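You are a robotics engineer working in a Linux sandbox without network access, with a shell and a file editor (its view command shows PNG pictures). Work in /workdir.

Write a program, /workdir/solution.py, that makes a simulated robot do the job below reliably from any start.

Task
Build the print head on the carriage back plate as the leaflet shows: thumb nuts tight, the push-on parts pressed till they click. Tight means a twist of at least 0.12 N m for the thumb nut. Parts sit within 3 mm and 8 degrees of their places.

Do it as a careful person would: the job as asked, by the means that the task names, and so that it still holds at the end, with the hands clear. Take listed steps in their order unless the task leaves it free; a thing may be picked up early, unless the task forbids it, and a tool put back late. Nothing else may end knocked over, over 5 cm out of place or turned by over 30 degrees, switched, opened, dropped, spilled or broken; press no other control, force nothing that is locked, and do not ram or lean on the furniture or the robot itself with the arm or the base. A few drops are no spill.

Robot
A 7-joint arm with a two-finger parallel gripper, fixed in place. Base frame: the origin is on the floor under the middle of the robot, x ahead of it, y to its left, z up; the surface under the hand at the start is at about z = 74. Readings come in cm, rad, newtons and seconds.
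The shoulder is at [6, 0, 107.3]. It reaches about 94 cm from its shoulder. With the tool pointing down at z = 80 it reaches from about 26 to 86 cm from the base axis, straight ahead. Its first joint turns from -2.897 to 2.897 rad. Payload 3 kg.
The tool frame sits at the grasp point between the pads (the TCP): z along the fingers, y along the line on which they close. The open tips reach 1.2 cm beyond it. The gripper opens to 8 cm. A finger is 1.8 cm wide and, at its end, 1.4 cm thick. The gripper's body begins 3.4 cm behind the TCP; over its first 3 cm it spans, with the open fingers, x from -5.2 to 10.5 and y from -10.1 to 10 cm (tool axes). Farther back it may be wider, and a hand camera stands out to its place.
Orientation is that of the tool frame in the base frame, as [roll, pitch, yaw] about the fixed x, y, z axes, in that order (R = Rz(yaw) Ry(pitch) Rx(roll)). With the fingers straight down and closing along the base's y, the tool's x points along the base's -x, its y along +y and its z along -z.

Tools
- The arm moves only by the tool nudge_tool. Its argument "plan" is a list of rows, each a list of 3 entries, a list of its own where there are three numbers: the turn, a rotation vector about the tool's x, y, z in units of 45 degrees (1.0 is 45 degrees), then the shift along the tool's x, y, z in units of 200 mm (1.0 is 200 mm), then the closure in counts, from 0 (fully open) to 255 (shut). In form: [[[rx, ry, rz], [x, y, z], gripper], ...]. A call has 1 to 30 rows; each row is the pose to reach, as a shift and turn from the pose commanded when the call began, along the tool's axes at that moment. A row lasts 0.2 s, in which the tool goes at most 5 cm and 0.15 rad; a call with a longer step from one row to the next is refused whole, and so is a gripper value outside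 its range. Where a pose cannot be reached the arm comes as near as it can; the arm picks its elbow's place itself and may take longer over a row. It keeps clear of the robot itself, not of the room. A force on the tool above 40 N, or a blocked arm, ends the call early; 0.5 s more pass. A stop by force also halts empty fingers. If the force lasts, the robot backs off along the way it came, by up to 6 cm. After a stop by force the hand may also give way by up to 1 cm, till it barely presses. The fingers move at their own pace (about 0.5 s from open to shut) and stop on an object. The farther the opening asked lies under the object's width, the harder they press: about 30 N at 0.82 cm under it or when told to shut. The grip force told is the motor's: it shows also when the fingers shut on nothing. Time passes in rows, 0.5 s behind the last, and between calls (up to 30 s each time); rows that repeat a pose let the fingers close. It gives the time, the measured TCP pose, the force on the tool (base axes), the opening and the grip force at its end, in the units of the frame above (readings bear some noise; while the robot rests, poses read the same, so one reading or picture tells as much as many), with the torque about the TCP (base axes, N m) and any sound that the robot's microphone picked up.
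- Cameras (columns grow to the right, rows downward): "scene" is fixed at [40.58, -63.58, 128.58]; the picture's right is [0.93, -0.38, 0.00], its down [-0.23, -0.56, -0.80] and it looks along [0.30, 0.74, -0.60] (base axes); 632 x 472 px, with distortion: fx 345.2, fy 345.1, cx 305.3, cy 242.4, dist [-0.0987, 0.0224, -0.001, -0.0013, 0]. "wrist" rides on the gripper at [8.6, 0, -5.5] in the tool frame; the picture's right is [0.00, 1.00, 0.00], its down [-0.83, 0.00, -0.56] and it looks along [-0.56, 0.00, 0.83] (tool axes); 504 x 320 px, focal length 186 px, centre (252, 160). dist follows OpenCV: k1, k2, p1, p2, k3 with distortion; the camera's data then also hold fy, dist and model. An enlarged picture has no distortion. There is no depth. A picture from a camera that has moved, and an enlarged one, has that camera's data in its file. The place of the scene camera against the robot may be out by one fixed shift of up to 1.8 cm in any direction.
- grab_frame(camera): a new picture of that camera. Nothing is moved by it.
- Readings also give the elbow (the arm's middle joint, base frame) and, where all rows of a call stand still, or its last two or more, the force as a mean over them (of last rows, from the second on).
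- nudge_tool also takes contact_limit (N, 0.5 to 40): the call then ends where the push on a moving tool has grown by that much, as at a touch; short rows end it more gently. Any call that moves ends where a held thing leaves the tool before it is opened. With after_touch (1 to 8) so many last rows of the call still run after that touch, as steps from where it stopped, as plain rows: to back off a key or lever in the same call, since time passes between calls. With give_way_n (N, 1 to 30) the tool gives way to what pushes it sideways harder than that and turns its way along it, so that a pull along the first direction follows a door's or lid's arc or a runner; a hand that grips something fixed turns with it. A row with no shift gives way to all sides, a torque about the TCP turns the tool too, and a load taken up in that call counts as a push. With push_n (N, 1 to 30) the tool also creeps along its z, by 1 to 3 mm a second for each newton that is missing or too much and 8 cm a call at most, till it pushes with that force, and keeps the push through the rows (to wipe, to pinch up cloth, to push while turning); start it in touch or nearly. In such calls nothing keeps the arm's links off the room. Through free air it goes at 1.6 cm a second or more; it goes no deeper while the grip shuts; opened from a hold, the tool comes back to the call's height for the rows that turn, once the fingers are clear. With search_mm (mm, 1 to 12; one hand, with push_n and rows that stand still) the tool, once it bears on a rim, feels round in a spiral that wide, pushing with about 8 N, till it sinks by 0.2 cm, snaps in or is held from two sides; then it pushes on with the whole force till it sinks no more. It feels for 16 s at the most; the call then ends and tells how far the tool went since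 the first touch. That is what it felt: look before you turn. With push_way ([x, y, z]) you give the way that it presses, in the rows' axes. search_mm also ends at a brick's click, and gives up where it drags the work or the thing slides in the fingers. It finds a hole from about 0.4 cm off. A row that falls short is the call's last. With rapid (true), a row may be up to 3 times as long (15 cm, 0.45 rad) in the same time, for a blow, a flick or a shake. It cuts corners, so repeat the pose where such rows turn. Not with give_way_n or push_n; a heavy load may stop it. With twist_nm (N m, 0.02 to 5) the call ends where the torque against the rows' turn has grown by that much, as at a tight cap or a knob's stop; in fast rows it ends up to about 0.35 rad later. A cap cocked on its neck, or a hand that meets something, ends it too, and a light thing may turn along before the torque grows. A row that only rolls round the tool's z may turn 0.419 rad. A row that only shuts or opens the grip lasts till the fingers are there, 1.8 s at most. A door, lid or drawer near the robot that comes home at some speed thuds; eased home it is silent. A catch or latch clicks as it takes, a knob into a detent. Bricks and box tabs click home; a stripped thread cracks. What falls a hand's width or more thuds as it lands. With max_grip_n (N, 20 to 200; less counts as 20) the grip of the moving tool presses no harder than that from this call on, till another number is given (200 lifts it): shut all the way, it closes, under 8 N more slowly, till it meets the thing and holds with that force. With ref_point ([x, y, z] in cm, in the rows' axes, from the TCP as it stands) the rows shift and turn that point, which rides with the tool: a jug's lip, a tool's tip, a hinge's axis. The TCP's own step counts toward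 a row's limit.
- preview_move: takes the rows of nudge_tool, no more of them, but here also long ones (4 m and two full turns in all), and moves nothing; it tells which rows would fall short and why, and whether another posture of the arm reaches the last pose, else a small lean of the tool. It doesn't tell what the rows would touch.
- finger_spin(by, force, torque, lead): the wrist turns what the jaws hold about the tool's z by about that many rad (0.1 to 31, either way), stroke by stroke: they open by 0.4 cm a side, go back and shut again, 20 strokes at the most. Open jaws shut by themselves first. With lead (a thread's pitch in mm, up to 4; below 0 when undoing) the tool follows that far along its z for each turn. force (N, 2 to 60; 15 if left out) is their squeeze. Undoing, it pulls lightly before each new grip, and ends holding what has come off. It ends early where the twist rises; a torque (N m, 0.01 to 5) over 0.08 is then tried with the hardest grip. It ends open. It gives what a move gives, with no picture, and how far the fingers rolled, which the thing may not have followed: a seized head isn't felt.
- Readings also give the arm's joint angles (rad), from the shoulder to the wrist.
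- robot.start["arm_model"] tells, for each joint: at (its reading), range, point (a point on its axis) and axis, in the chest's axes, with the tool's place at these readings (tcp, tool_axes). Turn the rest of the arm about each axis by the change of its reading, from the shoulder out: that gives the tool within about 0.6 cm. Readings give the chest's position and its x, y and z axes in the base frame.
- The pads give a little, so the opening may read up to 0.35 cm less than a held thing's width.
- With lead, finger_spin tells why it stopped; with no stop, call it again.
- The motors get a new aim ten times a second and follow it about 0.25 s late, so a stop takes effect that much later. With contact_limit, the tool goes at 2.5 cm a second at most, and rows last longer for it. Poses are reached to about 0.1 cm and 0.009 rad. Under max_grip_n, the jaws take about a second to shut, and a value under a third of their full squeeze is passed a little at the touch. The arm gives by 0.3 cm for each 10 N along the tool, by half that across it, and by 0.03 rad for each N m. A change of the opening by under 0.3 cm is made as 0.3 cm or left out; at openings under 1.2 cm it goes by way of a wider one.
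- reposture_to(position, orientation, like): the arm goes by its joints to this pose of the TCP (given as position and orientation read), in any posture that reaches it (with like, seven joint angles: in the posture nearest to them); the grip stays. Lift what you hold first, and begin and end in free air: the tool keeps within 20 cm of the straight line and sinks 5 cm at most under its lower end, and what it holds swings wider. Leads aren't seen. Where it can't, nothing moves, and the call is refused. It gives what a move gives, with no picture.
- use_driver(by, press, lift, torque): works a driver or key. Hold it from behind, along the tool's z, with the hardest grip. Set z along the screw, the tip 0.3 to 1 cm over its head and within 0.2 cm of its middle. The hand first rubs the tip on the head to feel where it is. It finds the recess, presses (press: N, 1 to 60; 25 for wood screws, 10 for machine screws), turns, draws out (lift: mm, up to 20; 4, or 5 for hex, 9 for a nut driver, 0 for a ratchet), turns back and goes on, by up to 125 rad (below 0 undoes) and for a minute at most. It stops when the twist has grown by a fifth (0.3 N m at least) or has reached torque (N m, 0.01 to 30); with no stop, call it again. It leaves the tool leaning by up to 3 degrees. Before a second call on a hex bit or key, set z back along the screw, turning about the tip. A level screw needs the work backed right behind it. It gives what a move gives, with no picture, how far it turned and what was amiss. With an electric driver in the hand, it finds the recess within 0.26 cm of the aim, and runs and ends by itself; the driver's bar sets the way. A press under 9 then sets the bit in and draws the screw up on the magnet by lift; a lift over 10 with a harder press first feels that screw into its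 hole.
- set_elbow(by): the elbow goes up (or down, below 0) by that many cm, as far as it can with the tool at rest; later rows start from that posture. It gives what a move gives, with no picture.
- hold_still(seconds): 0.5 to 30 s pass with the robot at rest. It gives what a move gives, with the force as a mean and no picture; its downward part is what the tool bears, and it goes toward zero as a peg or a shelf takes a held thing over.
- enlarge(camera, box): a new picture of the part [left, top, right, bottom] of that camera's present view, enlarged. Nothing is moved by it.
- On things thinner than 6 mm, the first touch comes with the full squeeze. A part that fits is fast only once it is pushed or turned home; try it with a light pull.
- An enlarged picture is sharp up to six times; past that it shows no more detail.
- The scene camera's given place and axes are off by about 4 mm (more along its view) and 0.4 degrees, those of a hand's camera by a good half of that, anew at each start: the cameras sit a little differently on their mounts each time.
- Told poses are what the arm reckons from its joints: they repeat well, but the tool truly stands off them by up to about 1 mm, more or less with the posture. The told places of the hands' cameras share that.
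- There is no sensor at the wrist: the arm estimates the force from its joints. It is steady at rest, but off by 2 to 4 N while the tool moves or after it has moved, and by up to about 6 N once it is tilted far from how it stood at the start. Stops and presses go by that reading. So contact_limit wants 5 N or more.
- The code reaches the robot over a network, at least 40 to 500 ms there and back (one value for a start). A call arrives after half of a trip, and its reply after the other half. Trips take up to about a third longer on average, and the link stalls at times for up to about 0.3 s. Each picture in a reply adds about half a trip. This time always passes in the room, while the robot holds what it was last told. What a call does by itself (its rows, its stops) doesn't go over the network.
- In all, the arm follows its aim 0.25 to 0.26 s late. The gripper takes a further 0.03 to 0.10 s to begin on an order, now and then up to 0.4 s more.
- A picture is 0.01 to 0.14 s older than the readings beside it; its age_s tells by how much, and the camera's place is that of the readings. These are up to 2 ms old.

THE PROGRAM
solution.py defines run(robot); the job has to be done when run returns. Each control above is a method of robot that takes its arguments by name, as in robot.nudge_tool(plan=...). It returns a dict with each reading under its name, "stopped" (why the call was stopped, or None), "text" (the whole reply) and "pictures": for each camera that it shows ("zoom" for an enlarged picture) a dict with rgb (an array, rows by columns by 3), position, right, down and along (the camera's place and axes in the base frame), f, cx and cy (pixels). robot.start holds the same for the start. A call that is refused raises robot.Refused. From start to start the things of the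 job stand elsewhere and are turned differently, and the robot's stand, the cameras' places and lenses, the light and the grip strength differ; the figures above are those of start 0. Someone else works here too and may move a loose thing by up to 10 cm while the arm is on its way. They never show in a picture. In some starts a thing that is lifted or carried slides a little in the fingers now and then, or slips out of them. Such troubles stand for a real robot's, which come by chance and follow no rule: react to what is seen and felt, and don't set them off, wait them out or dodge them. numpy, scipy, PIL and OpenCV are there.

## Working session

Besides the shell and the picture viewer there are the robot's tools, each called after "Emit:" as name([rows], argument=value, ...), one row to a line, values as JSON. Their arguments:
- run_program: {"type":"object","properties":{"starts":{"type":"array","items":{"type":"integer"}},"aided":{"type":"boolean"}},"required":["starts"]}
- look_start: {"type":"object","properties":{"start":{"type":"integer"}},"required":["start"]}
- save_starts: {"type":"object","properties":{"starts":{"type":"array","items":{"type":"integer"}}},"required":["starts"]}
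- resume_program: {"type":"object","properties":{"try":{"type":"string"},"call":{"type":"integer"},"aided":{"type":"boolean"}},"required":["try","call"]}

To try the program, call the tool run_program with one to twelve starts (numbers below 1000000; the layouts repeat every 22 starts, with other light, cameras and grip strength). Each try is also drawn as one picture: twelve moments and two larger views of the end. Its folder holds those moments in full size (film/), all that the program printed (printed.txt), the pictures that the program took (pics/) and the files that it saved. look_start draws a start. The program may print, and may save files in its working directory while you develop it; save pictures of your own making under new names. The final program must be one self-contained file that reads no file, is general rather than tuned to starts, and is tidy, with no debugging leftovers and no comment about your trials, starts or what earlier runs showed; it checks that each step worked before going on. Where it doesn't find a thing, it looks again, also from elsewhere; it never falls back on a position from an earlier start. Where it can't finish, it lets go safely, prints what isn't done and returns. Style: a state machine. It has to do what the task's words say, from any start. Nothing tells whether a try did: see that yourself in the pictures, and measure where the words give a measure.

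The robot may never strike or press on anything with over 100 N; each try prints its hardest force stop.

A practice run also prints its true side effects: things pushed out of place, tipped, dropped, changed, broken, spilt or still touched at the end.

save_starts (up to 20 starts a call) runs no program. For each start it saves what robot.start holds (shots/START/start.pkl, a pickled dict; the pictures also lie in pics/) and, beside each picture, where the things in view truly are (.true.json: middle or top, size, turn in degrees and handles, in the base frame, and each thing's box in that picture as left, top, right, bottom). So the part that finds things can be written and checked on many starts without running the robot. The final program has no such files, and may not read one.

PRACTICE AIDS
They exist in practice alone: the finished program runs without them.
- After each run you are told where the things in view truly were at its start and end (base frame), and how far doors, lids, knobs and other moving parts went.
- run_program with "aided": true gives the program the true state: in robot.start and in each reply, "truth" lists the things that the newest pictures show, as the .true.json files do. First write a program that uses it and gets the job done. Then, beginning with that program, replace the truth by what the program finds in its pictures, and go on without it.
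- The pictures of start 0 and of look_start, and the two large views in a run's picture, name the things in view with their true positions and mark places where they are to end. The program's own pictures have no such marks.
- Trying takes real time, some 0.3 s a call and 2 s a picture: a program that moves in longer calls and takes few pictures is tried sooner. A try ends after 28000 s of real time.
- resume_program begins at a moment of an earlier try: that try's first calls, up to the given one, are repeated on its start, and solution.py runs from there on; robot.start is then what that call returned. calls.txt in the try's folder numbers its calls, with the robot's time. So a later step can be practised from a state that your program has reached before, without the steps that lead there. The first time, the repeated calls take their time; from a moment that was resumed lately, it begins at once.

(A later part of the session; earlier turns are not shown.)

```bash
cd /workdir && cat src/a_geom* src/b_shape* src/c_parts*
```

```text
import math
from dataclasses import dataclass, replace
from functools import cache, cached_property, lru_cache
from itertools import combinations, product

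import cv2
import numpy as np
from scipy import ndimage
from scipy.spatial import ConvexHull
from scipy.spatial.transform import Rotation

# ----------------------------------------------------------------------------------------------
# Rigid poses as 4 x 4 matrices; lengths in cm, angles in rad
# ----------------------------------------------------------------------------------------------

X, Y, Z = np.eye(3)
FULL_TURN = 2 * math.pi


def pose(position=(0, 0, 0), rotvec=(0, 0, 0)):
    result = np.eye(4)
    result[:3, :3] = cv2.Rodrigues(np.array(rotvec, float))[0]
    result[:3, 3] = position
    return result


def shift(x=0.0, y=0.0, z=0.0):
    return pose((x, y, z))


def turn(axis, angle):
    return pose(rotvec=axis * angle)


def inverse(frame):
    result = np.eye(4)
    result[:3, :3] = frame[:3, :3].T
    result[:3, 3] = -frame[:3, :3].T @ frame[:3, 3]
    return result


def apply(frame, points):
    return np.asarray(points, float) @ frame[:3, :3].T + frame[:3, 3]


def rotvec_of(frame):
    return Rotation.from_matrix(frame[:3, :3]).as_rotvec()


def yaw_of(frame):
    return math.atan2(frame[1, 0], frame[0, 0])


def wrap(angle, period=FULL_TURN):
    return (angle + period / 2) % period - period / 2


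def unit(vectors):
    vectors = np.asarray(vectors, float)
    return vectors / np.maximum(np.linalg.norm(vectors, axis=-1, keepdims=True), 1e-12)


def norm(vector):
    return float(np.linalg.norm(vector))


def nudged(frame, twist):
    """The frame shifted by twist[:3] and turned about its own origin by twist[3:], both in the parent's axes."""
    result = pose(rotvec=twist[3:]) @ frame
    result[:3, 3] = frame[:3, 3] + twist[:3]
    return result


def level_change(start, end):
    """The shift along the bench and the turn about z that lead from one pose to nearly the other."""
    x, y, _, _, _, angle = twist_between(start, end)
    return pose(start[:3, 3] + (x, y, 0), Z * angle) @ shift(*-start[:3, 3])


def direction(heading):
    return np.array([math.cos(heading), math.sin(heading), 0])


def twist_between(start, end):
    return np.concatenate([end[:3, 3] - start[:3, 3], rotvec_of(end @ inverse(start))])


# ----------------------------------------------------------------------------------------------
# Shapes: convex solids that hide things, and the edges by which a part is found in a picture
# ----------------------------------------------------------------------------------------------


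class Shape:
    def __init__(self, spacing=0.12, margin=0.03):
        self.spacing = spacing
        self.margin = margin
        self.solids = []
        self.barrels = []
        self.points = np.zeros((0, 3))
        self.tangents = np.zeros((0, 3))

    def _add_edge(self, points, tangents):
        self.points = np.vstack([self.points, points])
        self.tangents = np.vstack([self.tangents, np.broadcast_to(tangents, points.shape)])

    def _along(self, start, end):
        count = max(2, round(norm(np.subtract(end, start)) / self.spacing))
        return np.linspace(start, end, count + 2)[1:-1]

    def line(self, start, end):
        self._add_edge(self._along(start, end), unit(np.subtract(end, start)))

    def outline(self, corners):
        for start, end in zip(corners, np.roll(corners, -1, axis=0)):
            self.line(start, end)

    @staticmethod
    def spokes(axis, count):
        first = unit(np.cross(axis, X if abs(axis[0]) < 0.9 else Y))
        angles = np.linspace(0, FULL_TURN, count, endpoint=False)[:, None]
        return np.cos(angles) * first + np.sin(angles) * np.cross(axis, first)

    def circle(self, centre, radius, axis=Z):
        spokes = self.spokes(axis, max(20, round(FULL_TURN * radius / self.spacing)))
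        self._add_edge(centre + radius * spokes, np.cross(axis, spokes))

    def solid(self, corners, paint=None):
        corners = np.array(corners, float)
        planes = np.unique(ConvexHull(corners).equations.round(6), axis=0)
        self.solids.append((corners, planes, paint))

    def prism(self, lower, upper, paint=None, edges=True):
        self.solid(np.vstack([lower, upper]), paint)
        if edges:
            self.outline(np.array(lower, float))
            self.outline(np.array(upper, float))
            for start, end in zip(lower, upper):
                self.line(start, end)

    def box(self, xs, ys, zs, paint=None, edges=True):
        self.prism(rectangle(xs, ys, zs[0]), rectangle(xs, ys, zs[1]), paint, edges)

    def barrel(self, start, end, radius, paint=None, end_radius=None, rims=(True, True), sides=True):
        """A cylinder or a cone."""
        start, end = np.array(start, float), np.array(end, float)
        end_radius = radius if end_radius is None else end_radius
        axis = unit(end - start)
        spokes = self.spokes(axis, 16)
        self.solid(np.vstack([start + radius * spokes, end + end_radius * spokes]), paint)
        for wanted, centre, size in zip(rims, (start, end), (radius, end_radius)):
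            if wanted:
                self.circle(centre, size, axis)
        if sides:
            self.barrels.append((start, end, radius, end_radius))

    def pin(self, foot, height, radius, tip_radius, taper):
        shoulder, tip = np.add(foot, Z * (height - taper)), np.add(foot, Z * height)
        self.barrel(foot, shoulder, radius, rims=(True, False))
        self.barrel(shoulder, tip, radius, end_radius=tip_radius, rims=(False, True), sides=False)

    def arch(self, outer, inner, depth, underside, top):
        """The edges of two legs under a bridge; the widths and the depth are taken from the middle."""
        half = [(inner, underside), (inner, 0), (outer, 0), (outer, top)]
        section = half + [(-x, z) for x, z in reversed(half)]
        for y in span(depth):
            self.outline(np.array([(x, y, z) for x, z in section]))
        for x, z in section:
            self.line((x, -depth, z), (x, depth, z))

    def edges_from(self, eye):
        """Points and tangents of the fixed edges and of the barrels' outlines, seen from a point."""
        points, tangents = [self.points], [self.tangents]
        for start, end, radius, end_radius in self.barrels:
            axis, length = unit(end - start), norm(end - start)
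            height = (eye - start) @ axis
            outward = eye - start - height * axis
            cosine = (radius + (end_radius - radius) * height / length) / max(norm(outward), 1e-9)
            if abs(cosine) < 0.9:
                for side in (-1, 1):
                    spoke = cosine * unit(outward) + side * math.sqrt(1 - cosine**2) * np.cross(axis, unit(outward))
                    foot, head = start + radius * spoke, end + end_radius * spoke
                    points.append(self._along(foot, head))
                    tangents.append(np.broadcast_to(unit(head - foot), points[-1].shape))
        return np.vstack(points), np.vstack(tangents)

    def hides(self, points, eye, margin=-0.015):
        """Which of the points are out of sight from the eye."""
        hidden = np.zeros(len(points), bool)
        for _, planes, _ in self.solids:
            at_point = points @ planes[:, :3].T + planes[:, 3] - margin
            rate = (planes[:, :3] @ eye + planes[:, 3] - margin) - at_point
            crossing = -at_point / np.where(np.abs(rate) < 1e-9, 1e-9, rate)
            enters = np.where(rate <= -1e-9, crossing, 0).max(axis=1).clip(min=0)
            leaves = np.where(rate > -1e-9, crossing, 1).min(axis=1).clip(max=1)
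            hidden |= enters < leaves
        return hidden

    @property
    def corners(self):
        return np.vstack([corners for corners, _, _ in self.solids])


def rectangle(xs, ys, z):
    return np.array([(xs[0], ys[0], z), (xs[1], ys[0], z), (xs[1], ys[1], z), (xs[0], ys[1], z)], float)


def span(half, middle=0.0):
    return middle - half, middle + half



# ----------------------------------------------------------------------------------------------
# The parts. Each has its origin in the middle of its underside; all axes agree in the built head.
# ----------------------------------------------------------------------------------------------

TABLE = 74.0
SIDES = (-1, 1)
STUDS = [(-4.6, 3.5), (4.6, 3.5), (-5.6, -2.5), (5.6, -2.5)]
STUD_TOP = 5.02
CLAMP_PINS = [(1.7 * side, 3.3) for side in SIDES]
SHROUD_PINS = [(1.75 * side, 0.5) for side in SIDES]
DUCT_PINS = [(2.7 * side, -3.3) for side in SIDES]
FAN_PINS = [(1.6 * right, 1.6 * ahead) for right in SIDES for ahead in SIDES]


def add_holder(shape):
    shape.spacing = 0.25
    shape.box(span(8.8), span(5.2, 0.5), (0, 0.3), "grey")
    shape.box(span(7.37), span(4.78, 0.5), (0.3, 0.95), "grey", edges=False)
    shape.outline(rectangle(span(7.37), span(4.78, 0.5), 1.0))
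    shape.outline(rectangle(span(6.94), span(4.33, 0.5), 1.0))
    shape.spacing = 0.1
    for x, y in STUDS:
        shape.circle(np.array([math.copysign(8.12, x), 0.5 + math.copysign(4, y), 0.44]), 0.34)
    return shape


def add_studs(shape):
    """The studs of the back plate, which has some play in its holder."""
    for x, y in STUDS:
        shape.spacing = 0.14
        shape.barrel((x, y, 0.95), (x, y, 4.82), 0.245, "steel", rims=(True, False))
        shape.spacing = 0.04
        shape.barrel((x, y, 4.82), (x, y, STUD_TOP), 0.245, "steel", end_radius=0.155, rims=(False, True), sides=False)
    shape.spacing = 0.14
    return shape


def spacer_shape():
    shape = Shape(0.08)
    shape.barrel(Z * 0.04, Z * 0.96, 0.6, "steel", rims=(False, False))
    for shoulder, face in ((0.04, 0), (0.96, 1)):
        shape.barrel(Z * shoulder, Z * face, 0.6, "steel", end_radius=0.561, rims=(False, False), sides=False)
        shape.circle(Z * face, 0.263)
    shape.circle(Z * 1.0, 0.561)
    shape.circle(Z * 0.03, 0.595)
    return shape


def wheel_shape():
    shape = Shape(0.11)
    shape.barrel(Z * 0.215, Z * 0.775, 1.195, "black")
    shape.barrel(Z * 0, Z * 1.004, 0.794, "steel", rims=(False, False), sides=False)
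    for shoulder, face in ((0.215, 0), (0.775, 1)):
        shape.barrel(Z * shoulder, Z * face, 1.195, "black", end_radius=0.968, rims=(False, True), sides=False)
        for radius in (0.264, 0.408, 0.664, 0.794):
            shape.circle(Z * face, radius)
    return shape


def nut_shape():
    shape = Shape(0.09)
    shape.barrel(Z * 0, Z * 0.31, 0.55)
    shape.barrel(Z * 0.33, Z * 1.25, 1.0, "brass", rims=(False, False))
    shape.barrel(Z * 1.25, Z * 1.3, 1.0, "brass", end_radius=0.955, rims=(False, True), sides=False)
    shape.circle(Z * 0.31, 0.98)
    for z in (0, 1.3):
        shape.circle(Z * z, 0.275)
    return shape


def plate_shape():
    top = 1.03
    shape = Shape(0.3)
    shape.box(span(6.8), span(4.9), (0.6, top), "orange")
    shape.spacing = 0.11
    for x, y in STUDS:
        shape.circle(np.array([x, y, top]), 0.29)
        shape.barrel((x, y, 0), (x, y, 0.6), 0.5, rims=(False, False), sides=False)
    for x, y in CLAMP_PINS + SHROUD_PINS:
        shape.pin((x, y, top), 1.2, 0.235, 0.1, 0.25)
    for side in SIDES:
        for foot, tip, taper, height in (
            ((span(0.265, 2.7 * side), span(0.265, -3.3)), (span(0.125, 2.7 * side), span(0.125, -3.3)), 0.3, 0.97),
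            (((0.64 * side, 1.06 * side), span(0.25, 3.3)), ((0.78 * side, 1.06 * side), span(0.114, 3.3)), 0.2, 1.72),
        ):
            shape.box(*foot, (top, top + height - taper))
            shape.prism(rectangle(*foot, top + height - taper), rectangle(*tip, top + height))
    return shape


def hot_end_shape():
    def on_axis(y):
        return np.array([0, y, 1.1])

    shape = Shape(0.14)
    shape.box(span(1.08), (-3.5, -2.27), (0.02, 2.18), "red")
    shape.barrel(on_axis(-4.1), on_axis(-3.5), 0.3, rims=(False, False), sides=False)
    shape.barrel(on_axis(-1.67), on_axis(1.78), 1.07, "steel", rims=(False, False), sides=False)
    for fin in range(11):
        for y in span(0.07, -1.6 + 0.331 * fin):
            shape.circle(on_axis(y), 1.1, Y)
    shape.barrel(on_axis(2.05), on_axis(2.45), 0.8)
    shape.barrel(on_axis(2.45), on_axis(3.05), 0.6, rims=(False, False))
    shape.barrel(on_axis(3.05), on_axis(3.46), 0.8)
    shape.barrel(on_axis(4.15), on_axis(4.26), 0.49, sides=False)
    return shape


def clamp_shape():
    shape = Shape(0.11)
    for side in SIDES:
        shape.box((1.155 * side, 2.24 * side), span(0.47), (0, 2.03), "teal", edges=False)
        shape.circle(X * 1.7 * side, 0.275)
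    shape.box(span(2.24), span(0.47), (2.03, 2.58), "teal", edges=False)
    shape.box(span(1.155), span(0.22), (1.75, 2.03), "teal")
    shape.arch(2.24, 1.155, 0.47, 2.03, 2.58)
    return shape


def duct_shape(side, paint):
    """side tells toward which end of x the spout points."""
    shape = Shape(0.1)
    shape.box(span(0.75), span(1.1), (0, 2.2), paint)
    root = [(0.75 * side, y, z) for y, z, _ in rectangle((-1.1, 0.1), (0.4, 1.8), 0)]
    mouth = [(1.8 * side, y, z) for y, z, _ in rectangle((-0.95, -0.35), (0.8, 1.4), 0)]
    shape.prism(root, mouth, paint)
    return shape


def shroud_shape():
    shape = Shape(0.14)
    for side in SIDES:
        shape.box((1.25 * side, 2.25 * side), span(2), (0, 2.6), "blue", edges=False)
    shape.box(span(2.25), span(2), (2.6, 2.9), "blue", edges=False)
    shape.arch(2.25, 1.25, 2, 2.6, 2.9)
    shape.circle(Z * 2.9, 1.2)
    for x, y in FAN_PINS:
        shape.pin((x, y, 2.9), 1.66, 0.16, 0.07, 0.2)
    return shape


def frame_shape(height, rings, paint):
    """The square frame of the fan or of its guard."""
    shape = Shape(0.14)
    shape.box(span(2), span(2), (0, height), paint)
    shape.barrel(Z * 0, Z * (height + 0.004), rings[0], "steel", rims=(False, False), sides=False)
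    for radius in rings:
        shape.circle(Z * height, radius)
    shape.circle(Z * 0, rings[-1])
    for x, y in FAN_PINS:
        for z in (0, height):
            shape.circle(np.array([x, y, z]), 0.217)
    return shape


@dataclass
class Grip:
    axis: np.ndarray  # the fingers close along it
    width: float
    point: tuple  # where the fingertips are on the upright part
    mounts: bool = True  # whether the fingers have room on the print head with it
    skew: float = 0.2  # how far askew the fingers may meet the part and still turn it square


@dataclass(eq=False)
class Kind:
    name: str
    shape: Shape
    paint: str
    period: float  # the turn about z after which it is the same; 0 if it is round
    grips: tuple = ()
    lies: tuple = ()  # the turns about x and y, in quarters, by which it may lie other than upright

    @cached_property
    def middle(self):
        corners = self.shape.corners
        return (corners.min(axis=0) + corners.max(axis=0)) / 2

    @cached_property
    def radius(self):
        return float(np.linalg.norm(self.shape.corners - self.middle, axis=1).max())

    @cached_property
    def painted(self):
        return np.vstack([corners for corners, _, paint in self.shape.solids if paint == self.paint])

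    @cached_property
    def patch(self):
        """The middle of the painted body."""
        return (self.painted.min(axis=0) + self.painted.max(axis=0)) / 2

    @cached_property
    def top(self):
        """The height of the surface on which the part is pressed."""
        return self.painted[:, 2].max()

    @property
    def reversible(self):
        return not self.period and (2, 0) not in self.lies

    @cached_property
    def rests(self):
        """The ways to lie on the level of the origin, upright first."""
        turns = [pose(rotvec=np.array([*quarters, 0]) * math.pi / 2) for quarters in ((0, 0), *self.lies)]
        return [shift(z=-apply(one, self.shape.corners)[:, 2].min()) @ one for one in turns]


@dataclass(eq=False)
class Thing:
    kind: Kind
    frame: np.ndarray
    share: float = 1.0  # how much of its edges was seen
    merit: float = math.inf  # how well it looked like its kind in all
    sure: bool = True

    @property
    def middle(self):
        return apply(self.frame, self.kind.middle)

    @property
    def corners(self):
        return apply(self.frame, self.kind.shape.corners)

    @property
    def upright(self):
        return self.frame[2, 2] > 0.94

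    @property
    def perched(self):
        """Whether it lies askew or on top of something."""
        return self.up[2] < 0.995 or self.corners[:, 2].min() > TABLE + 0.25

    def overlaps(self, other):
        large, small = sorted((self, other), key=lambda thing: -thing.kind.radius)
        corners = large.kind.shape.corners
        return bool(np.all(np.abs(apply(inverse(large.frame), small.middle) - large.kind.middle) < np.ptp(corners, axis=0) / 2 + 0.2))

    @property
    def up(self):
        """The most nearly vertical of the axes along which the part can lie."""
        own = self.frame[:3, :3].T
        axes = own if self.kind.period else (own[2], unit(Z - own[2] * own[2, 2]))
        return max((side * axis for axis in axes for side in SIDES), key=lambda axis: axis[2])

    @property
    def tilt(self):
        """The turn about its middle by which the part is off the level."""
        return pose(self.middle, unit(np.cross(Z, self.up)) * math.acos(min(self.up[2], 1))) @ shift(*-self.middle)


ON_RIM = ((1, 0),)
ON_SIDE = ((1, 0), (0, 1), (2, 0))
ON_ANY_SIDE = (*ON_SIDE, (-1, 0), (0, -1))
CLAMP_GRIPS = (
    Grip(X, 4.48, (0, 0, 1.6)),
    Grip(Y, 0.94, (0, 0, 1.5), mounts=False, skew=0.7),
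    *(Grip(Z, 2.58, (1.7 * side, 0, 1.29), mounts=False, skew=0.36) for side in SIDES),
)
DUCT_GRIPS = (Grip(Y, 2.2, (0, 0, 0.8)), Grip(X, 1.5, (0, 1.15, 0.6), mounts=False))
SHROUD_GRIPS = (
    Grip(X, 4.5, (0, 0, 1.4), skew=0.36),
    *(Grip(X, 4.5, (0, 1.4 * side, 1.4), mounts=False) for side in SIDES),
    Grip(Y, 4.0, (0, 0, 1.8), mounts=False, skew=0.36),
    *(Grip(Y, 4.0, (1.75 * side, 0, 1.4), mounts=False) for side in SIDES),
)
FRAME_GRIPS = tuple(Grip(axis, 4.0, (0, 0, 0.15), skew=0.36) for axis in (X, Y))
HOT_END_GRIPS = (Grip(X, 2.2, (0, -1.9, 0.4), skew=0.9), Grip(X, 2.2, (0, 0.4, 0.4), mounts=False, skew=0.9))
GUARD_RINGS = (0.754, 0.94, 1.255, 1.437, 1.806)

JIG_SHAPE = add_studs(add_holder(Shape()))
HOLDER = Kind("holder", add_holder(Shape()), "grey", FULL_TURN)
BACK = Kind("back plate", add_studs(Shape()), "grey", FULL_TURN)
SPACER = Kind("spacer", spacer_shape(), "steel", 0, (Grip(X, 1.2, (0, 0, 0.22)),), ON_RIM)
WHEEL = Kind("wheel", wheel_shape(), "black", 0, (Grip(X, 2.4, (0, 0, 0.15)),), ON_RIM)
PLATE = Kind("front plate", plate_shape(), "orange", FULL_TURN, (Grip(X, 3.97, (0, 0.5, 1.18)),))
NUT = Kind("thumb nut", nut_shape(), "brass", 0, (Grip(X, 2.0, (0, 0, 0.55)),), ((1, 0), (2, 0)))
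HOT_END = Kind("hot end", hot_end_shape(), "red", FULL_TURN, HOT_END_GRIPS)
CLAMP = Kind("clamp", clamp_shape(), "teal", math.pi, CLAMP_GRIPS, ON_SIDE)
YELLOW_DUCT = Kind("yellow duct", duct_shape(1, "yellow"), "yellow", FULL_TURN, DUCT_GRIPS, ON_ANY_SIDE)
GREEN_DUCT = Kind("green duct", duct_shape(-1, "green"), "green", FULL_TURN, DUCT_GRIPS, ON_ANY_SIDE)
SHROUD = Kind("shroud", shroud_shape(), "blue", math.pi, SHROUD_GRIPS, ON_SIDE)
FAN = Kind("fan", frame_shape(1.0, (0.81, 1.85), "black"), "black", math.pi / 2, FRAME_GRIPS, ON_SIDE[::2])
GUARD = Kind("guard", frame_shape(0.8, GUARD_RINGS, "steel"), "steel", math.pi / 2, FRAME_GRIPS, ON_SIDE[::2])
KINDS = (PLATE, HOT_END, SHROUD, GUARD, FAN, CLAMP, GREEN_DUCT, WHEEL, NUT, YELLOW_DUCT, SPACER)


@dataclass(eq=False)
class Step:
    """One part of the leaflet, which is lowered onto pins of its base; places are in the frame of the back plate."""

    kind: Kind
    base: Kind
    seat: tuple
    pins: list
    entry: float  # how far above its seat it meets the pins
    push_opening: float  # the opening at which the fingertips fit on its top
    clicks: bool = False
    thing: Thing = None  # the part, once it is there
    sure: bool = False  # whether it was found to be home and fast
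    tries: int = 0


def leaflet():
    deck = 4.03
    fan_pins = [(x, y + 0.5) for x, y in FAN_PINS]
    return [
        *(Step(SPACER, BACK, (*stud, 1.0), [stud], STUD_TOP - 1.0, 0.75) for stud in STUDS),
        *(Step(WHEEL, BACK, (*stud, 2.0), [stud], STUD_TOP - 2.0, 1.0) for stud in STUDS),
        Step(PLATE, BACK, (0, 0, 3.0), STUDS, STUD_TOP - 3.0, 0.0),
        *(Step(NUT, BACK, (*stud, 4.1), [stud], STUD_TOP - 4.1, None) for stud in STUDS),
        Step(HOT_END, PLATE, (0, 0.55, deck), CLAMP_PINS, 1.3, 0.0),
        Step(CLAMP, PLATE, (0, 3.3, deck), CLAMP_PINS, 1.2, 1.3, clicks=True),
        Step(YELLOW_DUCT, PLATE, (*DUCT_PINS[0], deck), DUCT_PINS[:1], 0.97, 0.0, clicks=True),
        Step(GREEN_DUCT, PLATE, (*DUCT_PINS[1], deck), DUCT_PINS[1:], 0.97, 0.0, clicks=True),
        Step(SHROUD, PLATE, (0, 0.5, deck), SHROUD_PINS, 1.2, 2.5, clicks=True),
        Step(FAN, SHROUD, (0, 0.5, deck + 2.9), fan_pins, 1.66, 2.6),
        Step(GUARD, SHROUD, (0, 0.5, deck + 3.9), fan_pins, 0.66, 2.6, clicks=True),
    ]


# ----------------------------------------------------------------------------------------------
# The hand, in the tool's frame
# ----------------------------------------------------------------------------------------------


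def finger_shape(opening):
    shape = Shape(0.06, margin=0.1)
    for side in SIDES:

        def out(*distances):
            return [side * (opening / 2 + distance) for distance in distances]

        shape.box(span(0.88), out(-0.1, 1.43), (-0.54, 1.0), edges=False)
        shape.prism(rectangle(span(0.9), out(0.8, 1.6), -0.54), rectangle(span(1.1), out(1.8, 2.8), -2.3), edges=False)
        for x, z, reach in ((0.88, -0.543, (0.1, 0.75)), (0.88, 0.959, (0.25, 0.8)), (-0.88, -0.543, (0, 0.6))):
            shape.line(*[(x + 0.001 * x, y, z + 0.001 * z) for y in out(*reach)])
        for y in out(0.933, 1.426):
            shape.line((0.881, y, -0.5), (0.881, y, 0.85))
    return shape


def surface(lower, upper, step):
    """Points on the faces of a solid that lies between two rectangles."""
    counts = [max(2, math.ceil(norm(edge) / step) + 1) for edge in (lower[1] - lower[0], lower[3] - lower[0], upper[0] - lower[0])]
    weights = np.stack(np.meshgrid(*(np.linspace(0, 1, count) for count in counts)), axis=-1).reshape(-1, 3)
    first, second, up = weights[((weights == 0) | (weights == 1)).any(axis=1)].T[..., None]
    low, high = (end[0] + first * (end[1] - end[0]) + second * (end[3] - end[0]) for end in (lower, upper))
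    return low + up * (high - low)


@cache
def hand_points(opening):
    """Points on the hand, and the room that each is to keep below it."""
    pieces = [
        (rectangle(span(2.6), span(10.1), -3.4), rectangle(span(3.2), span(10.1), -6), 0.6, 0.4),
        (rectangle((-5.2, -3), span(3.5), -4.5), rectangle((-5.2, -3), span(3.5), -6), 0.8, 0.4),
        (rectangle((6.8, 9.6), span(1.6), -3.4), rectangle((6.8, 10.6), span(1.6), -5), 0.6, 0.3),
        (rectangle((3, 7), span(0.6), -5.5), rectangle((3, 7), span(0.6), -6), 0.8, 0.4),
        (rectangle(span(5.2), span(10.1), -10), rectangle(span(5.2), span(5.2), -25), 2.5, 1.0),
    ]
    for side in SIDES:
        tip, knee, root = (side * (opening / 2 + np.array(ends)) for ends in ((0, 1.43), (0.8, 1.6), (1.8, 2.8)))
        pieces.append((rectangle(span(0.9), tip, 1.2), rectangle(span(0.9), tip, -0.55), 0.35, 0))
        pieces.append((rectangle(span(0.9), knee, -0.55), rectangle(span(1.1), root, -2.3), 0.45, 0.2))
    clouds = [surface(lower, upper, step) for lower, upper, step, _ in pieces]
    return np.vstack(clouds), np.concatenate([np.full(len(cloud), piece[3]) for cloud, piece in zip(clouds, pieces)])
```

```bash
cd /workdir && cat src/d_fit* src/e_find*
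```

```text
# ----------------------------------------------------------------------------------------------
# Pictures, and fitting shapes to the edges in them
# ----------------------------------------------------------------------------------------------

WEAKEST_EDGE = 2.5
PIXEL_SPREAD = 1.5
DIRECTIONS = 8


def disc(radius):
    size = 2 * round(radius) + 1
    return cv2.getStructuringElement(cv2.MORPH_ELLIPSE, (size, size))


def lattice(step, reaches):
    """Points at even steps that reach so far from zero along x, y and z."""
    axes = [step * np.arange(-round(reach / step), round(reach / step) + 1) for reach in reaches]
    return np.stack(np.meshgrid(*axes), axis=-1).reshape(-1, 3)


def camera_pose(data):
    left, _, right = np.linalg.svd(np.array([data["right"], data["down"], data["along"]]).T)
    frame = pose(data["position"])
    frame[:3, :3] = left @ right
    return frame


def sample(image, pixels):
    pixels = np.asarray(pixels, np.float32)
    return cv2.remap(image, pixels[..., 0], pixels[..., 1], cv2.INTER_LINEAR, borderMode=cv2.BORDER_REPLICATE)


class Picture:
    """A picture of the hand camera; blockers are (shape, camera_from_shape) of things known to be in view."""

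    def __init__(self, data, tool, mount, blockers=()):
        self.rgb = np.asarray(data["rgb"])
        self.focal = data["f"]
        self.centre = np.array([data["cx"], data["cy"]]) - 0.5
        self.size = np.array(self.rgb.shape[1::-1])
        self.tool = tool
        self.camera = tool @ mount
        self.blockers = list(blockers)
        self._spread_maps = {}

    @cached_property
    def gradients(self):
        tone = cv2.GaussianBlur(np.sqrt(self.rgb.astype(np.float32) + 8), (0, 0), 1.0)
        slopes = [cv2.Sobel(tone, cv2.CV_32F, dx, 1 - dx, scale=1 / 8) for dx in (1, 0)]
        grain = np.median(np.linalg.norm(slopes[0], axis=2)) + 0.004
        return [slope / grain for slope in slopes]

    @cached_property
    def edge_maps(self):
        """For each of some directions, how sure it is that an edge runs across it: from 0 to 1 for each pixel."""
        right, down = self.gradients
        xx, xy, yy = ((first * second).sum(axis=2) for first, second in ((right, right), (right, down), (down, down)))
        maps = []
        for angle in np.arange(DIRECTIONS) * math.pi / DIRECTIONS:
            cos, sin = math.cos(angle), math.sin(angle)
            across = np.abs(cos * cos * xx + 2 * cos * sin * xy + sin * sin * yy)
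            strength = np.maximum(np.sqrt(across) - 1.2 * np.sqrt(np.abs(xx + yy - across)) - 1.5, 0)
            maps.append(strength / (strength + 4))
        return maps

    def match(self, shape, frame, offsets, tolerance):
        """How well the shape's edges lie on the picture's within tolerance, if camera_from_shape is shifted by each offset."""
        points, _, normals = self.visible_edges(shape, frame, margin=-40)
        if len(points) < 10:
            return np.zeros(len(offsets))
        every = slice(None, None, math.ceil(len(points) / 160))
        radius = int(np.clip(round(tolerance * self.focal / frame[2, 3]), 1, 20))
        if radius not in self._spread_maps:
            spread = [cv2.GaussianBlur(cv2.dilate(one, disc(radius)), (0, 0), radius / 2) for one in self.edge_maps]
            self._spread_maps[radius] = np.pad(spread, ((0, 0), (1, 1), (1, 1)), constant_values=0.2)
        directions = np.round(np.arctan2(normals[every, 1], normals[every, 0]) * DIRECTIONS / math.pi).astype(int) % DIRECTIONS
        moved = (apply(frame, points[every]) + offsets[:, None]).astype(np.float32)
        columns, rows = np.moveaxis(np.clip(self.pixels(moved) + 1.5, 0, self.size + 1).astype(int), 2, 0)
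        return self._spread_maps[radius][directions, rows, columns].mean(axis=1)

    def pixels(self, points):
        """Pixels of points that are given in the camera's frame."""
        return self.centre + self.focal * points[..., :2] / np.maximum(points[..., 2:], 0.1)

    def project(self, points):
        return self.pixels(apply(inverse(self.camera), points))

    def inside(self, pixels, margin=0):
        return ((pixels >= margin) & (pixels <= self.size - 1 - margin)).all(axis=-1)

    def onto_level(self, pixels, height):
        """Where the rays through the pixels meet a level plane."""
        flat = (np.asarray(pixels, float) - self.centre) / self.focal
        rays = np.concatenate([flat, np.ones_like(flat[..., :1])], axis=-1) @ self.camera[:3, :3].T
        return self.camera[:3, 3] + rays * (height - self.camera[2, 3]) / np.minimum(rays[..., 2:], -1e-3)

    def visible_edges(self, shape, frame, margin=3):
        """The shape's edge points in view, with their pixels and normals; frame is camera_from_shape."""
        eye = inverse(frame)[:3, 3]
        points, tangents = shape.edges_from(eye)
        pixels = self.pixels(apply(frame, points))
        along = self.pixels(apply(frame, points + 0.01 * tangents)) - pixels
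        keep = self.inside(pixels, margin) & (np.linalg.norm(along, axis=1) > 0.002 * self.focal / norm(eye))
        keep[keep] = ~shape.hides(points[keep], eye)
        for blocker, place in self.blockers:
            back = inverse(place)
            keep[keep] = ~blocker.hides(apply(back @ frame, points[keep]), back[:3, 3], blocker.margin)
        return points[keep], pixels[keep], unit(along[keep])[:, ::-1] * (1, -1)

    def edge_strength(self, pixels, normals):
        """How much the picture changes across the given directions and not along them, in units of its grain."""
        right, down = (sample(slope, pixels) for slope in self.gradients)
        nx, ny = normals[..., :1], normals[..., 1:]
        across = np.linalg.norm(right * nx + down * ny, axis=-1)
        return np.maximum(across - 0.6 * np.linalg.norm(down * nx - right * ny, axis=-1), 0)

    def nearest_edges(self, pixels, normals, reach):
        """Offset along each normal to the likeliest edge within reach, and the weight that it deserves."""
        steps = np.arange(-math.ceil(reach) - 1, math.ceil(reach) + 2, dtype=np.float32)
        strength = self.edge_strength(pixels[:, None] + steps[:, None] * normals[:, None], normals[:, None])
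        before, middle, after = strength[:, :-2], strength[:, 1:-1], strength[:, 2:]
        peaks = (middle >= before) & (middle > after) & (middle > WEAKEST_EDGE)
        score = peaks * np.sqrt(np.minimum(middle, 40)) * np.exp(-((steps[1:-1] / reach) ** 2))
        rows, best = np.arange(len(pixels)), score.argmax(axis=1)
        before, middle, after = before[rows, best], middle[rows, best], after[rows, best]
        offsets = steps[1:-1][best] + 0.5 * (after - before) / np.maximum(2 * middle - before - after, 1e-6)
        found = peaks[rows, best]
        return np.where(found, offsets, 0), found * middle**2 / (middle**2 + (2 * WEAKEST_EDGE) ** 2)


@dataclass
class Fit:
    state: np.ndarray
    spread: np.ndarray
    shares: list
    counts: list
    frame: np.ndarray = None

    @property
    def share(self):
        """The part of all edge points in view that lie on an edge of their picture."""
        return float(np.dot(self.shares, self.counts) / max(sum(self.counts), 1))

    @property
    def evidence(self):
        """Speaks for a fit that explains many edges over one that has few of them to miss."""
        return (self.share - 0.55) * (sum(self.counts) if self.share > 0.55 else 1)


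def fit_edges(sights, frames_of, spreads, start=None, reaches=(10, 7, 5, 3, 2, 2)):
    """Finds the state that lays each (picture, shape) of sights on its edges.

    frames_of(state) gives camera_from_shape for each sight; spreads tell how far from zero the state is expected.
    """
    spreads = np.asarray(spreads, float)
    state = np.zeros(len(spreads)) if start is None else np.array(start, float)
    for reach in reaches:
        matches = []
        for (picture, shape), frame in zip(sights, frames_of(state)):
            points, pixels, normals = picture.visible_edges(shape, frame)
            offsets, weights = picture.nearest_edges(pixels, normals, reach) if len(points) else (np.zeros(0),) * 2
            matches.append((points, normals, (pixels * normals).sum(axis=1) + offsets, weights))

        def misfits(trial):
            return [
                (picture.pixels(apply(frame, points)) * normals).sum(axis=1) - goals
                for (picture, _), frame, (points, normals, goals, _) in zip(sights, frames_of(trial), matches)
            ]

        misfit = np.concatenate(misfits(state))
        trust = np.concatenate([match[3] for match in matches])
        slopes = np.stack([np.concatenate(misfits(state + step)) - misfit for step in np.eye(len(state)) * 1e-4], 1) / 1e-4
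        step = np.zeros(len(state))
        for scale in (0.7, 0.5, 0.35, 0.3):
            weights = trust / (1 + ((misfit + slopes @ step) / (scale * reach)) ** 2) ** 2 / PIXEL_SPREAD**2
            normal = slopes.T @ (slopes * weights[:, None]) + np.diag(spreads**-2)
            step = -np.linalg.solve(normal, slopes.T @ (weights * misfit) + state / spreads**2)
        state = state + step
    hits = [(np.abs(misfit) < 1.2) & (match[3] > 0) for misfit, match in zip(misfits(state), matches)]
    shares = [float(hit.mean()) if len(hit) else 0.0 for hit in hits]
    return Fit(state, np.sqrt(np.diag(np.linalg.inv(normal))), shares, [len(hit) for hit in hits])


# ----------------------------------------------------------------------------------------------
# Finding things on the bench
# ----------------------------------------------------------------------------------------------


@lru_cache(maxsize=4)
def tints_of(picture):
    """Lightness, redness and blueness of each pixel, as logarithms, against those of the bench's wood."""
    red, green, blue = np.moveaxis(np.log(cv2.GaussianBlur(picture.rgb.astype(np.float32), (0, 0), 0.8) + 8), 2, 0)
    tints = np.dstack([green, red - green, blue - green])
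    wood = np.array([np.median(green), 0.16, -0.3])
    for tolerance in (0.22, 0.12, 0.08):
        near = np.linalg.norm((tints - wood) * (0.15, 1, 1), axis=2) < tolerance
        if near.any():
            wood = np.median(tints[near], axis=0)
    return tints - wood.astype(np.float32)


def jig_guesses(picture):
    """Poses of grey rectangles of about the jig's size."""
    cell = 0.25
    corner = picture.camera[:2, 3] - 60
    grid = corner + cell * np.dstack(np.mgrid[:480, :480][::-1])
    pixels = picture.project(np.dstack([grid, np.full(grid.shape[:2], TABLE + 0.5)]))
    tints = sample(tints_of(picture), pixels)
    grey = picture.inside(pixels) & (tints[..., 2] > 0.17) & (np.abs(tints[..., 1] + 0.15) < 0.2)
    grey = cv2.morphologyEx(ndimage.binary_fill_holes(grey).astype(np.uint8), cv2.MORPH_OPEN, disc(3 / cell))
    for contour in cv2.findContours(grey, cv2.RETR_EXTERNAL, cv2.CHAIN_APPROX_NONE)[0]:
        centre, (length, width), degrees = cv2.minAreaRect(contour)
        if length < width:
            length, width, degrees = width, length, degrees + 90
        if abs(length * cell - 17.6) < 3 and abs(width * cell - 10.4) < 2.5:
            yield pose((*(corner + cell * np.array(centre)), TABLE), Z * math.radians(degrees))


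def fit_pose(pictures, shape, frame, spreads=(1, 1, 0.05, 0.002, 0.002, 0.3), reaches=(10, 7, 5, 3, 2, 2)):
    """Fits a thing that stands still; the spreads are those of its shift and turn in the base frame."""
    backs = [inverse(picture.camera) for picture in pictures]
    sights = [(picture, shape) for picture in pictures]
    fit = fit_edges(sights, lambda state: [back @ nudged(frame, state) for back in backs], spreads, reaches=reaches)
    fit.frame = nudged(frame, fit.state)
    return fit


# Least and most lightness, redness and blueness of each paint
PAINTS = {
    "orange": ((-1.4, 0.22, -1.3), (0.5, 0.8, -0.08)),
    "red": ((-2.2, 0.5, -0.08), (0.1, 2.0, 0.7)),
    "teal": ((-1.6, -2.0, 0.1), (0.6, -0.42, 0.56)),
    "green": ((-1.6, -2.0, -0.6), (0.6, -0.42, 0.14)),
    "blue": ((-2.0, -2.0, 0.5), (0.4, -0.28, 2.0)),
    "yellow": ((-1.4, -0.2, -4.0), (0.9, 0.3, -0.4)),
    "brass": ((-1.4, -0.2, -1.3), (1.2, 0.25, -0.2)),
    "black": ((-4.0, -0.36, -0.05), (-0.65, 0.25, 0.7)),
    "steel": ((-0.7, -0.32, 0.09), (1.2, 0.04, 0.5)),
}


def grown(mask, radius):
    return cv2.dilate(mask.astype(np.uint8), disc(radius)) > 0


def fill(mask, picture, corners, value):
    pixels = np.clip(picture.project(corners), -9999, 9999)
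    cv2.fillConvexPoly(mask, cv2.convexHull(pixels.round().astype(np.int32)), value)


def silhouette(picture, thing, paint=None):
    mask = np.zeros(picture.size[::-1], np.uint8)
    for corners, _, own in thing.kind.shape.solids:
        if paint in (None, own):
            fill(mask, picture, apply(thing.frame, corners), 1)
    return mask > 0


def covered(picture, things, paint=None):
    """Where the things show in the picture, or where they show the paint."""
    mask = np.zeros(picture.size[::-1], np.uint8)
    solids = [(apply(thing.frame, corners), own) for thing in things for corners, _, own in thing.kind.shape.solids]
    for corners, own in sorted(solids, key=lambda solid: solid[0][:, 2].max()):
        fill(mask, picture, corners, int(paint in (None, own)))
    return grown(mask, 3)


def painted(picture, paint):
    low, high = PAINTS[paint]
    tints = tints_of(picture)
    return ((tints > low) & (tints < high)).all(axis=2)


def patch_map(picture, mask, kind):
    """How clearly the mask has a patch of about the size of the kind's painted body at each pixel, and its radius."""
    distance = norm(picture.onto_level(picture.size / 2, TABLE) - picture.camera[:3, 3])
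    radius = math.sqrt(np.ptp(kind.painted[:, :2], axis=0).prod() / math.pi) * picture.focal / distance
    shrink = min(1.0, 6 / radius)
    small = cv2.resize(mask.astype(np.float32), None, fx=shrink, fy=shrink, interpolation=cv2.INTER_AREA)
    core, around = (cv2.GaussianBlur(small, (0, 0), width * radius * shrink, borderType=cv2.BORDER_CONSTANT) for width in (0.6, 1.5))
    return cv2.resize(core - around, mask.shape[::-1], interpolation=cv2.INTER_CUBIC), radius


def peaks(values, reach, least):
    """The indices of the values that are the largest within reach, the highest first."""
    found = np.argwhere((values > least) & (values == ndimage.maximum_filter(values, 2 * round(reach) + 1)))
    return found[np.argsort(-values[tuple(found.T)])]


def search(picture, shape, frames, reach, step, spreads):
    """The best fit of the shape within reach, sideways, of any of the frames."""
    back = inverse(picture.camera)
    offsets = lattice(step, (reach, reach, 0))
    scores = np.array([picture.match(shape, back @ frame, offsets @ back[:3, :3].T, 0.7 * step) for frame in frames])
    best = np.argsort(-scores.max(axis=1))[:3]
    starts = [shift(*offsets[scores[index].argmax()]) @ frames[index] for index in best]
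    pixels = max(3.0, 1.5 * step * picture.focal / norm((back @ frames[0])[:3, 3]))
    fits = [fit_pose([picture], shape, start, spreads, (*np.geomspace(pixels, 2, 4), 2)) for start in starts]
    return max(fits, key=lambda fit: fit.share)


LYING = (0.5, 0.5, 0.02, 0.002, 0.002, 0.2)


def identify(picture, kind, pixel, rests):
    """The kind's best fit to the patch at the pixel; in doubt it is taken to be upright."""
    reach = 0.3 * kind.radius + 0.3
    step = max(0.1, reach / 6)
    fits = []
    for rest in rests:
        period = kind.period if abs(rest[2, 2]) > 0.9 else FULL_TURN
        count = max(1, math.ceil(period * kind.radius / step / 2))
        spot = picture.onto_level(pixel, TABLE + apply(rest, kind.patch)[2])
        turned = [turn(Z, period * index / count) @ rest for index in range(count)]
        frames = [shift(*(spot - apply(frame, kind.patch))) @ frame for frame in turned]
        fits.append(search(picture, kind.shape, frames, reach, step, LYING))
    return max(fits, key=lambda fit: fit.evidence + 0.02 * sum(fit.counts) * (fit is fits[0] and fit.evidence > 0))


def bare_wood(picture):
    tints = tints_of(picture)
    return (np.hypot(tints[..., 1], tints[..., 2]) < 0.11 + 0.08 * np.abs(tints[..., 0])) & (tints[..., 0] > -1.2)


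def judge(picture, thing, paint, clear):
    """Weighs a sighting by its edges, its paint and its clear surroundings; a large part beats what shows within it."""
    kind = thing.kind
    scale = picture.focal / norm(thing.middle - picture.camera[:3, 3])
    seen = picture.inside(picture.project(thing.corners), 0.4 * scale).mean()
    thing.merit, thing.sure = 0.0, False
    if thing.share > 0.56 and seen >= (0.7 if kind.radius > 4 else 1):
        whole = silhouette(picture, thing)
        ring = grown(whole, 0.6 * scale) & ~grown(whole, 0.2 * scale)
        inside, outside, around = paint[silhouette(picture, thing, kind.paint)].mean(), paint[ring].mean(), clear[ring].mean()
        if inside > 0.25 and outside < 0.25 and around > 0.5:
            thing.merit = thing.share + min(inside, 0.4) + around + 0.5 * math.log(kind.radius)
            thing.sure = thing.share > max(0.65, 1.1 - inside) and around > 0.92


def detect(picture, known=(), tumbled=()):
    """The parts on the bench besides the known ones, and the doubtful ones; tumbled kinds may lie in any way."""
    wood, taken = bare_wood(picture), covered(picture, known)
    sightings = []
    for kind in KINDS:
        paint = painted(picture, kind.paint) & ~taken
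        clearness, radius = patch_map(picture, ndimage.binary_fill_holes(paint) & ~taken, kind)
        for row, column in peaks(clearness, 0.8 * radius, 0.16):
            around = picture.onto_level((column, row), TABLE + 1) + (kind.radius + 0.6) * Shape.spokes(Z, 24)
            if taken[row, column] or sample((wood | taken).astype(np.float32), picture.project(around)[None]).mean() < 0.4:
                continue
            fit = identify(picture, kind, (column, row), kind.rests if kind in tumbled else kind.rests[:1])
            thing = Thing(kind, fit.frame, fit.share)
            judge(picture, thing, paint, wood | taken)
            sightings.append(thing)
            if thing.sure:
                taken = taken | covered(picture, [thing])
    found = []
    for thing in sorted(sightings, key=lambda thing: -thing.merit):
        if thing.merit > 0 and covered(picture, found)[silhouette(picture, thing)].mean() < 0.4:
            found.append(thing)
    return found, [thing for thing in sightings if thing not in found]


def traces(picture, kind, known):
    """Patches of the kind's paint that no known thing explains; on the grey holder, any strange edges."""
    holder, *others = known
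    scale = picture.focal / norm(picture.onto_level(picture.size / 2, TABLE + 2) - picture.camera[:3, 3])
    found = ndimage.binary_fill_holes(painted(picture, kind.paint)) & ~covered(picture, known, kind.paint)
    if kind.paint in ("steel", "black"):
        explained = grown(covered(picture, others), 0.1 * scale).astype(np.uint8)
        for pixel in picture.visible_edges(HOLDER.shape, inverse(picture.camera) @ holder.frame, -9)[1]:
            cv2.circle(explained, pixel.round().astype(int).tolist(), round(0.48 * scale), 1, -1)
        strange = grown((np.max(picture.edge_maps, axis=0) > 0.55) & (explained == 0), 0.15 * scale)
        found = np.where(covered(picture, known, "grey"), strange, found)
    too_wide = ndimage.distance_transform_edt(found) > 1.4 * kind.radius * scale
    return found & (ndimage.distance_transform_edt(~too_wide) > 1.6 * kind.radius * scale) if too_wide.any() else found


def likely_places(pictures, kind, known, middle):
    """Points, at any height, where the pictures agree on a patch that may be a part of the kind."""
    step = 0.3
    axes = [middle[0] + np.arange(-16, 16, step), middle[1] + np.arange(-16, 16, step), TABLE + np.arange(0.3, 11, step)]
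    points = np.stack(np.meshgrid(*axes, indexing="ij"), axis=-1)
    total, count = np.zeros(points.shape[:3]), np.zeros(points.shape[:3])
    for picture in pictures:
        clearness, _ = patch_map(picture, traces(picture, kind, known), kind)
        pixels = picture.project(points.reshape(-1, len(axes[2]), 3))
        inside = picture.inside(pixels).reshape(total.shape)
        total += inside * np.sqrt(sample(clearness, pixels).clip(min=0)).reshape(total.shape)
        count += inside
    return [points[tuple(index)] for index in peaks(total / (count + 1), kind.radius / step, 0.17)]


def centre_of(pictures, masks, place, radius):
    """The point near the place on which the masks of all pictures are centred."""
    for _ in range(4):
        normal, right_side = 0.01 * np.eye(3), 0.01 * place
        for picture, mask in zip(pictures, masks):
            eye, pixels = picture.camera[:3, 3], np.argwhere(mask)[:, ::-1]
            near = np.linalg.norm(pixels - picture.project(place), axis=1) < 1.3 * radius * picture.focal / norm(place - eye)
            if near.any():
                ray = unit(picture.onto_level(pixels[near].mean(axis=0), TABLE) - eye)
                across = np.eye(3) - np.outer(ray, ray)
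                normal, right_side = normal + across, right_side + across @ eye
        place = np.maximum(np.linalg.solve(normal, right_side), (-math.inf, -math.inf, TABLE + 0.4))
    return place


def fit_anyhow(pictures, kind, place, attitude):
    """The kind's best fit at the place in any pose that is not too far from the attitude of the given frame."""
    step = min(0.5, 1.2 / kind.radius)
    turns = [rotvec for rotvec in lattice(step, [5 * step] * 3) if norm(rotvec) < 5.2 * step]
    reach = 0.15 * kind.radius + 0.3
    offsets = lattice(reach / 2, [reach] * 3)
    backs = [inverse(picture.camera) for picture in pictures]
    blockers = [picture.blockers for picture in pictures]
    starts = []
    for picture in pictures:
        picture.blockers = []
    for rotvec in turns:
        frame = pose(rotvec=rotvec) @ attitude
        frame = shift(*(place - apply(frame, kind.patch))) @ frame
        scores = sum(picture.match(kind.shape, back @ frame, offsets @ back[:3, :3].T, 0.4 * reach) for picture, back in zip(pictures, backs))
        starts.append((scores.max() - 0.01 * norm(rotvec), shift(*offsets[scores.argmax()]) @ frame))
    for picture, own in zip(pictures, blockers):
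        picture.blockers = own
    starts = sorted(starts, key=lambda start: -start[0])[:20]
    fits = [fit_pose(pictures, kind.shape, frame, (0.5, 0.5, 0.5, 0.3, 0.3, 0.3), (14, 11, 8, 6, 4, 3, 2, 2)) for _, frame in starts]
    fit = max(fits, key=lambda fit: fit.evidence - 0.01 * sum(fit.counts) * norm(twist_between(attitude, fit.frame)[3:]))
    if kind.reversible and fit.frame[2, 2] < 0:
        fit.frame = fit.frame @ pose(2 * kind.middle, X * math.pi)
    return Thing(kind, fit.frame, fit.share)
```

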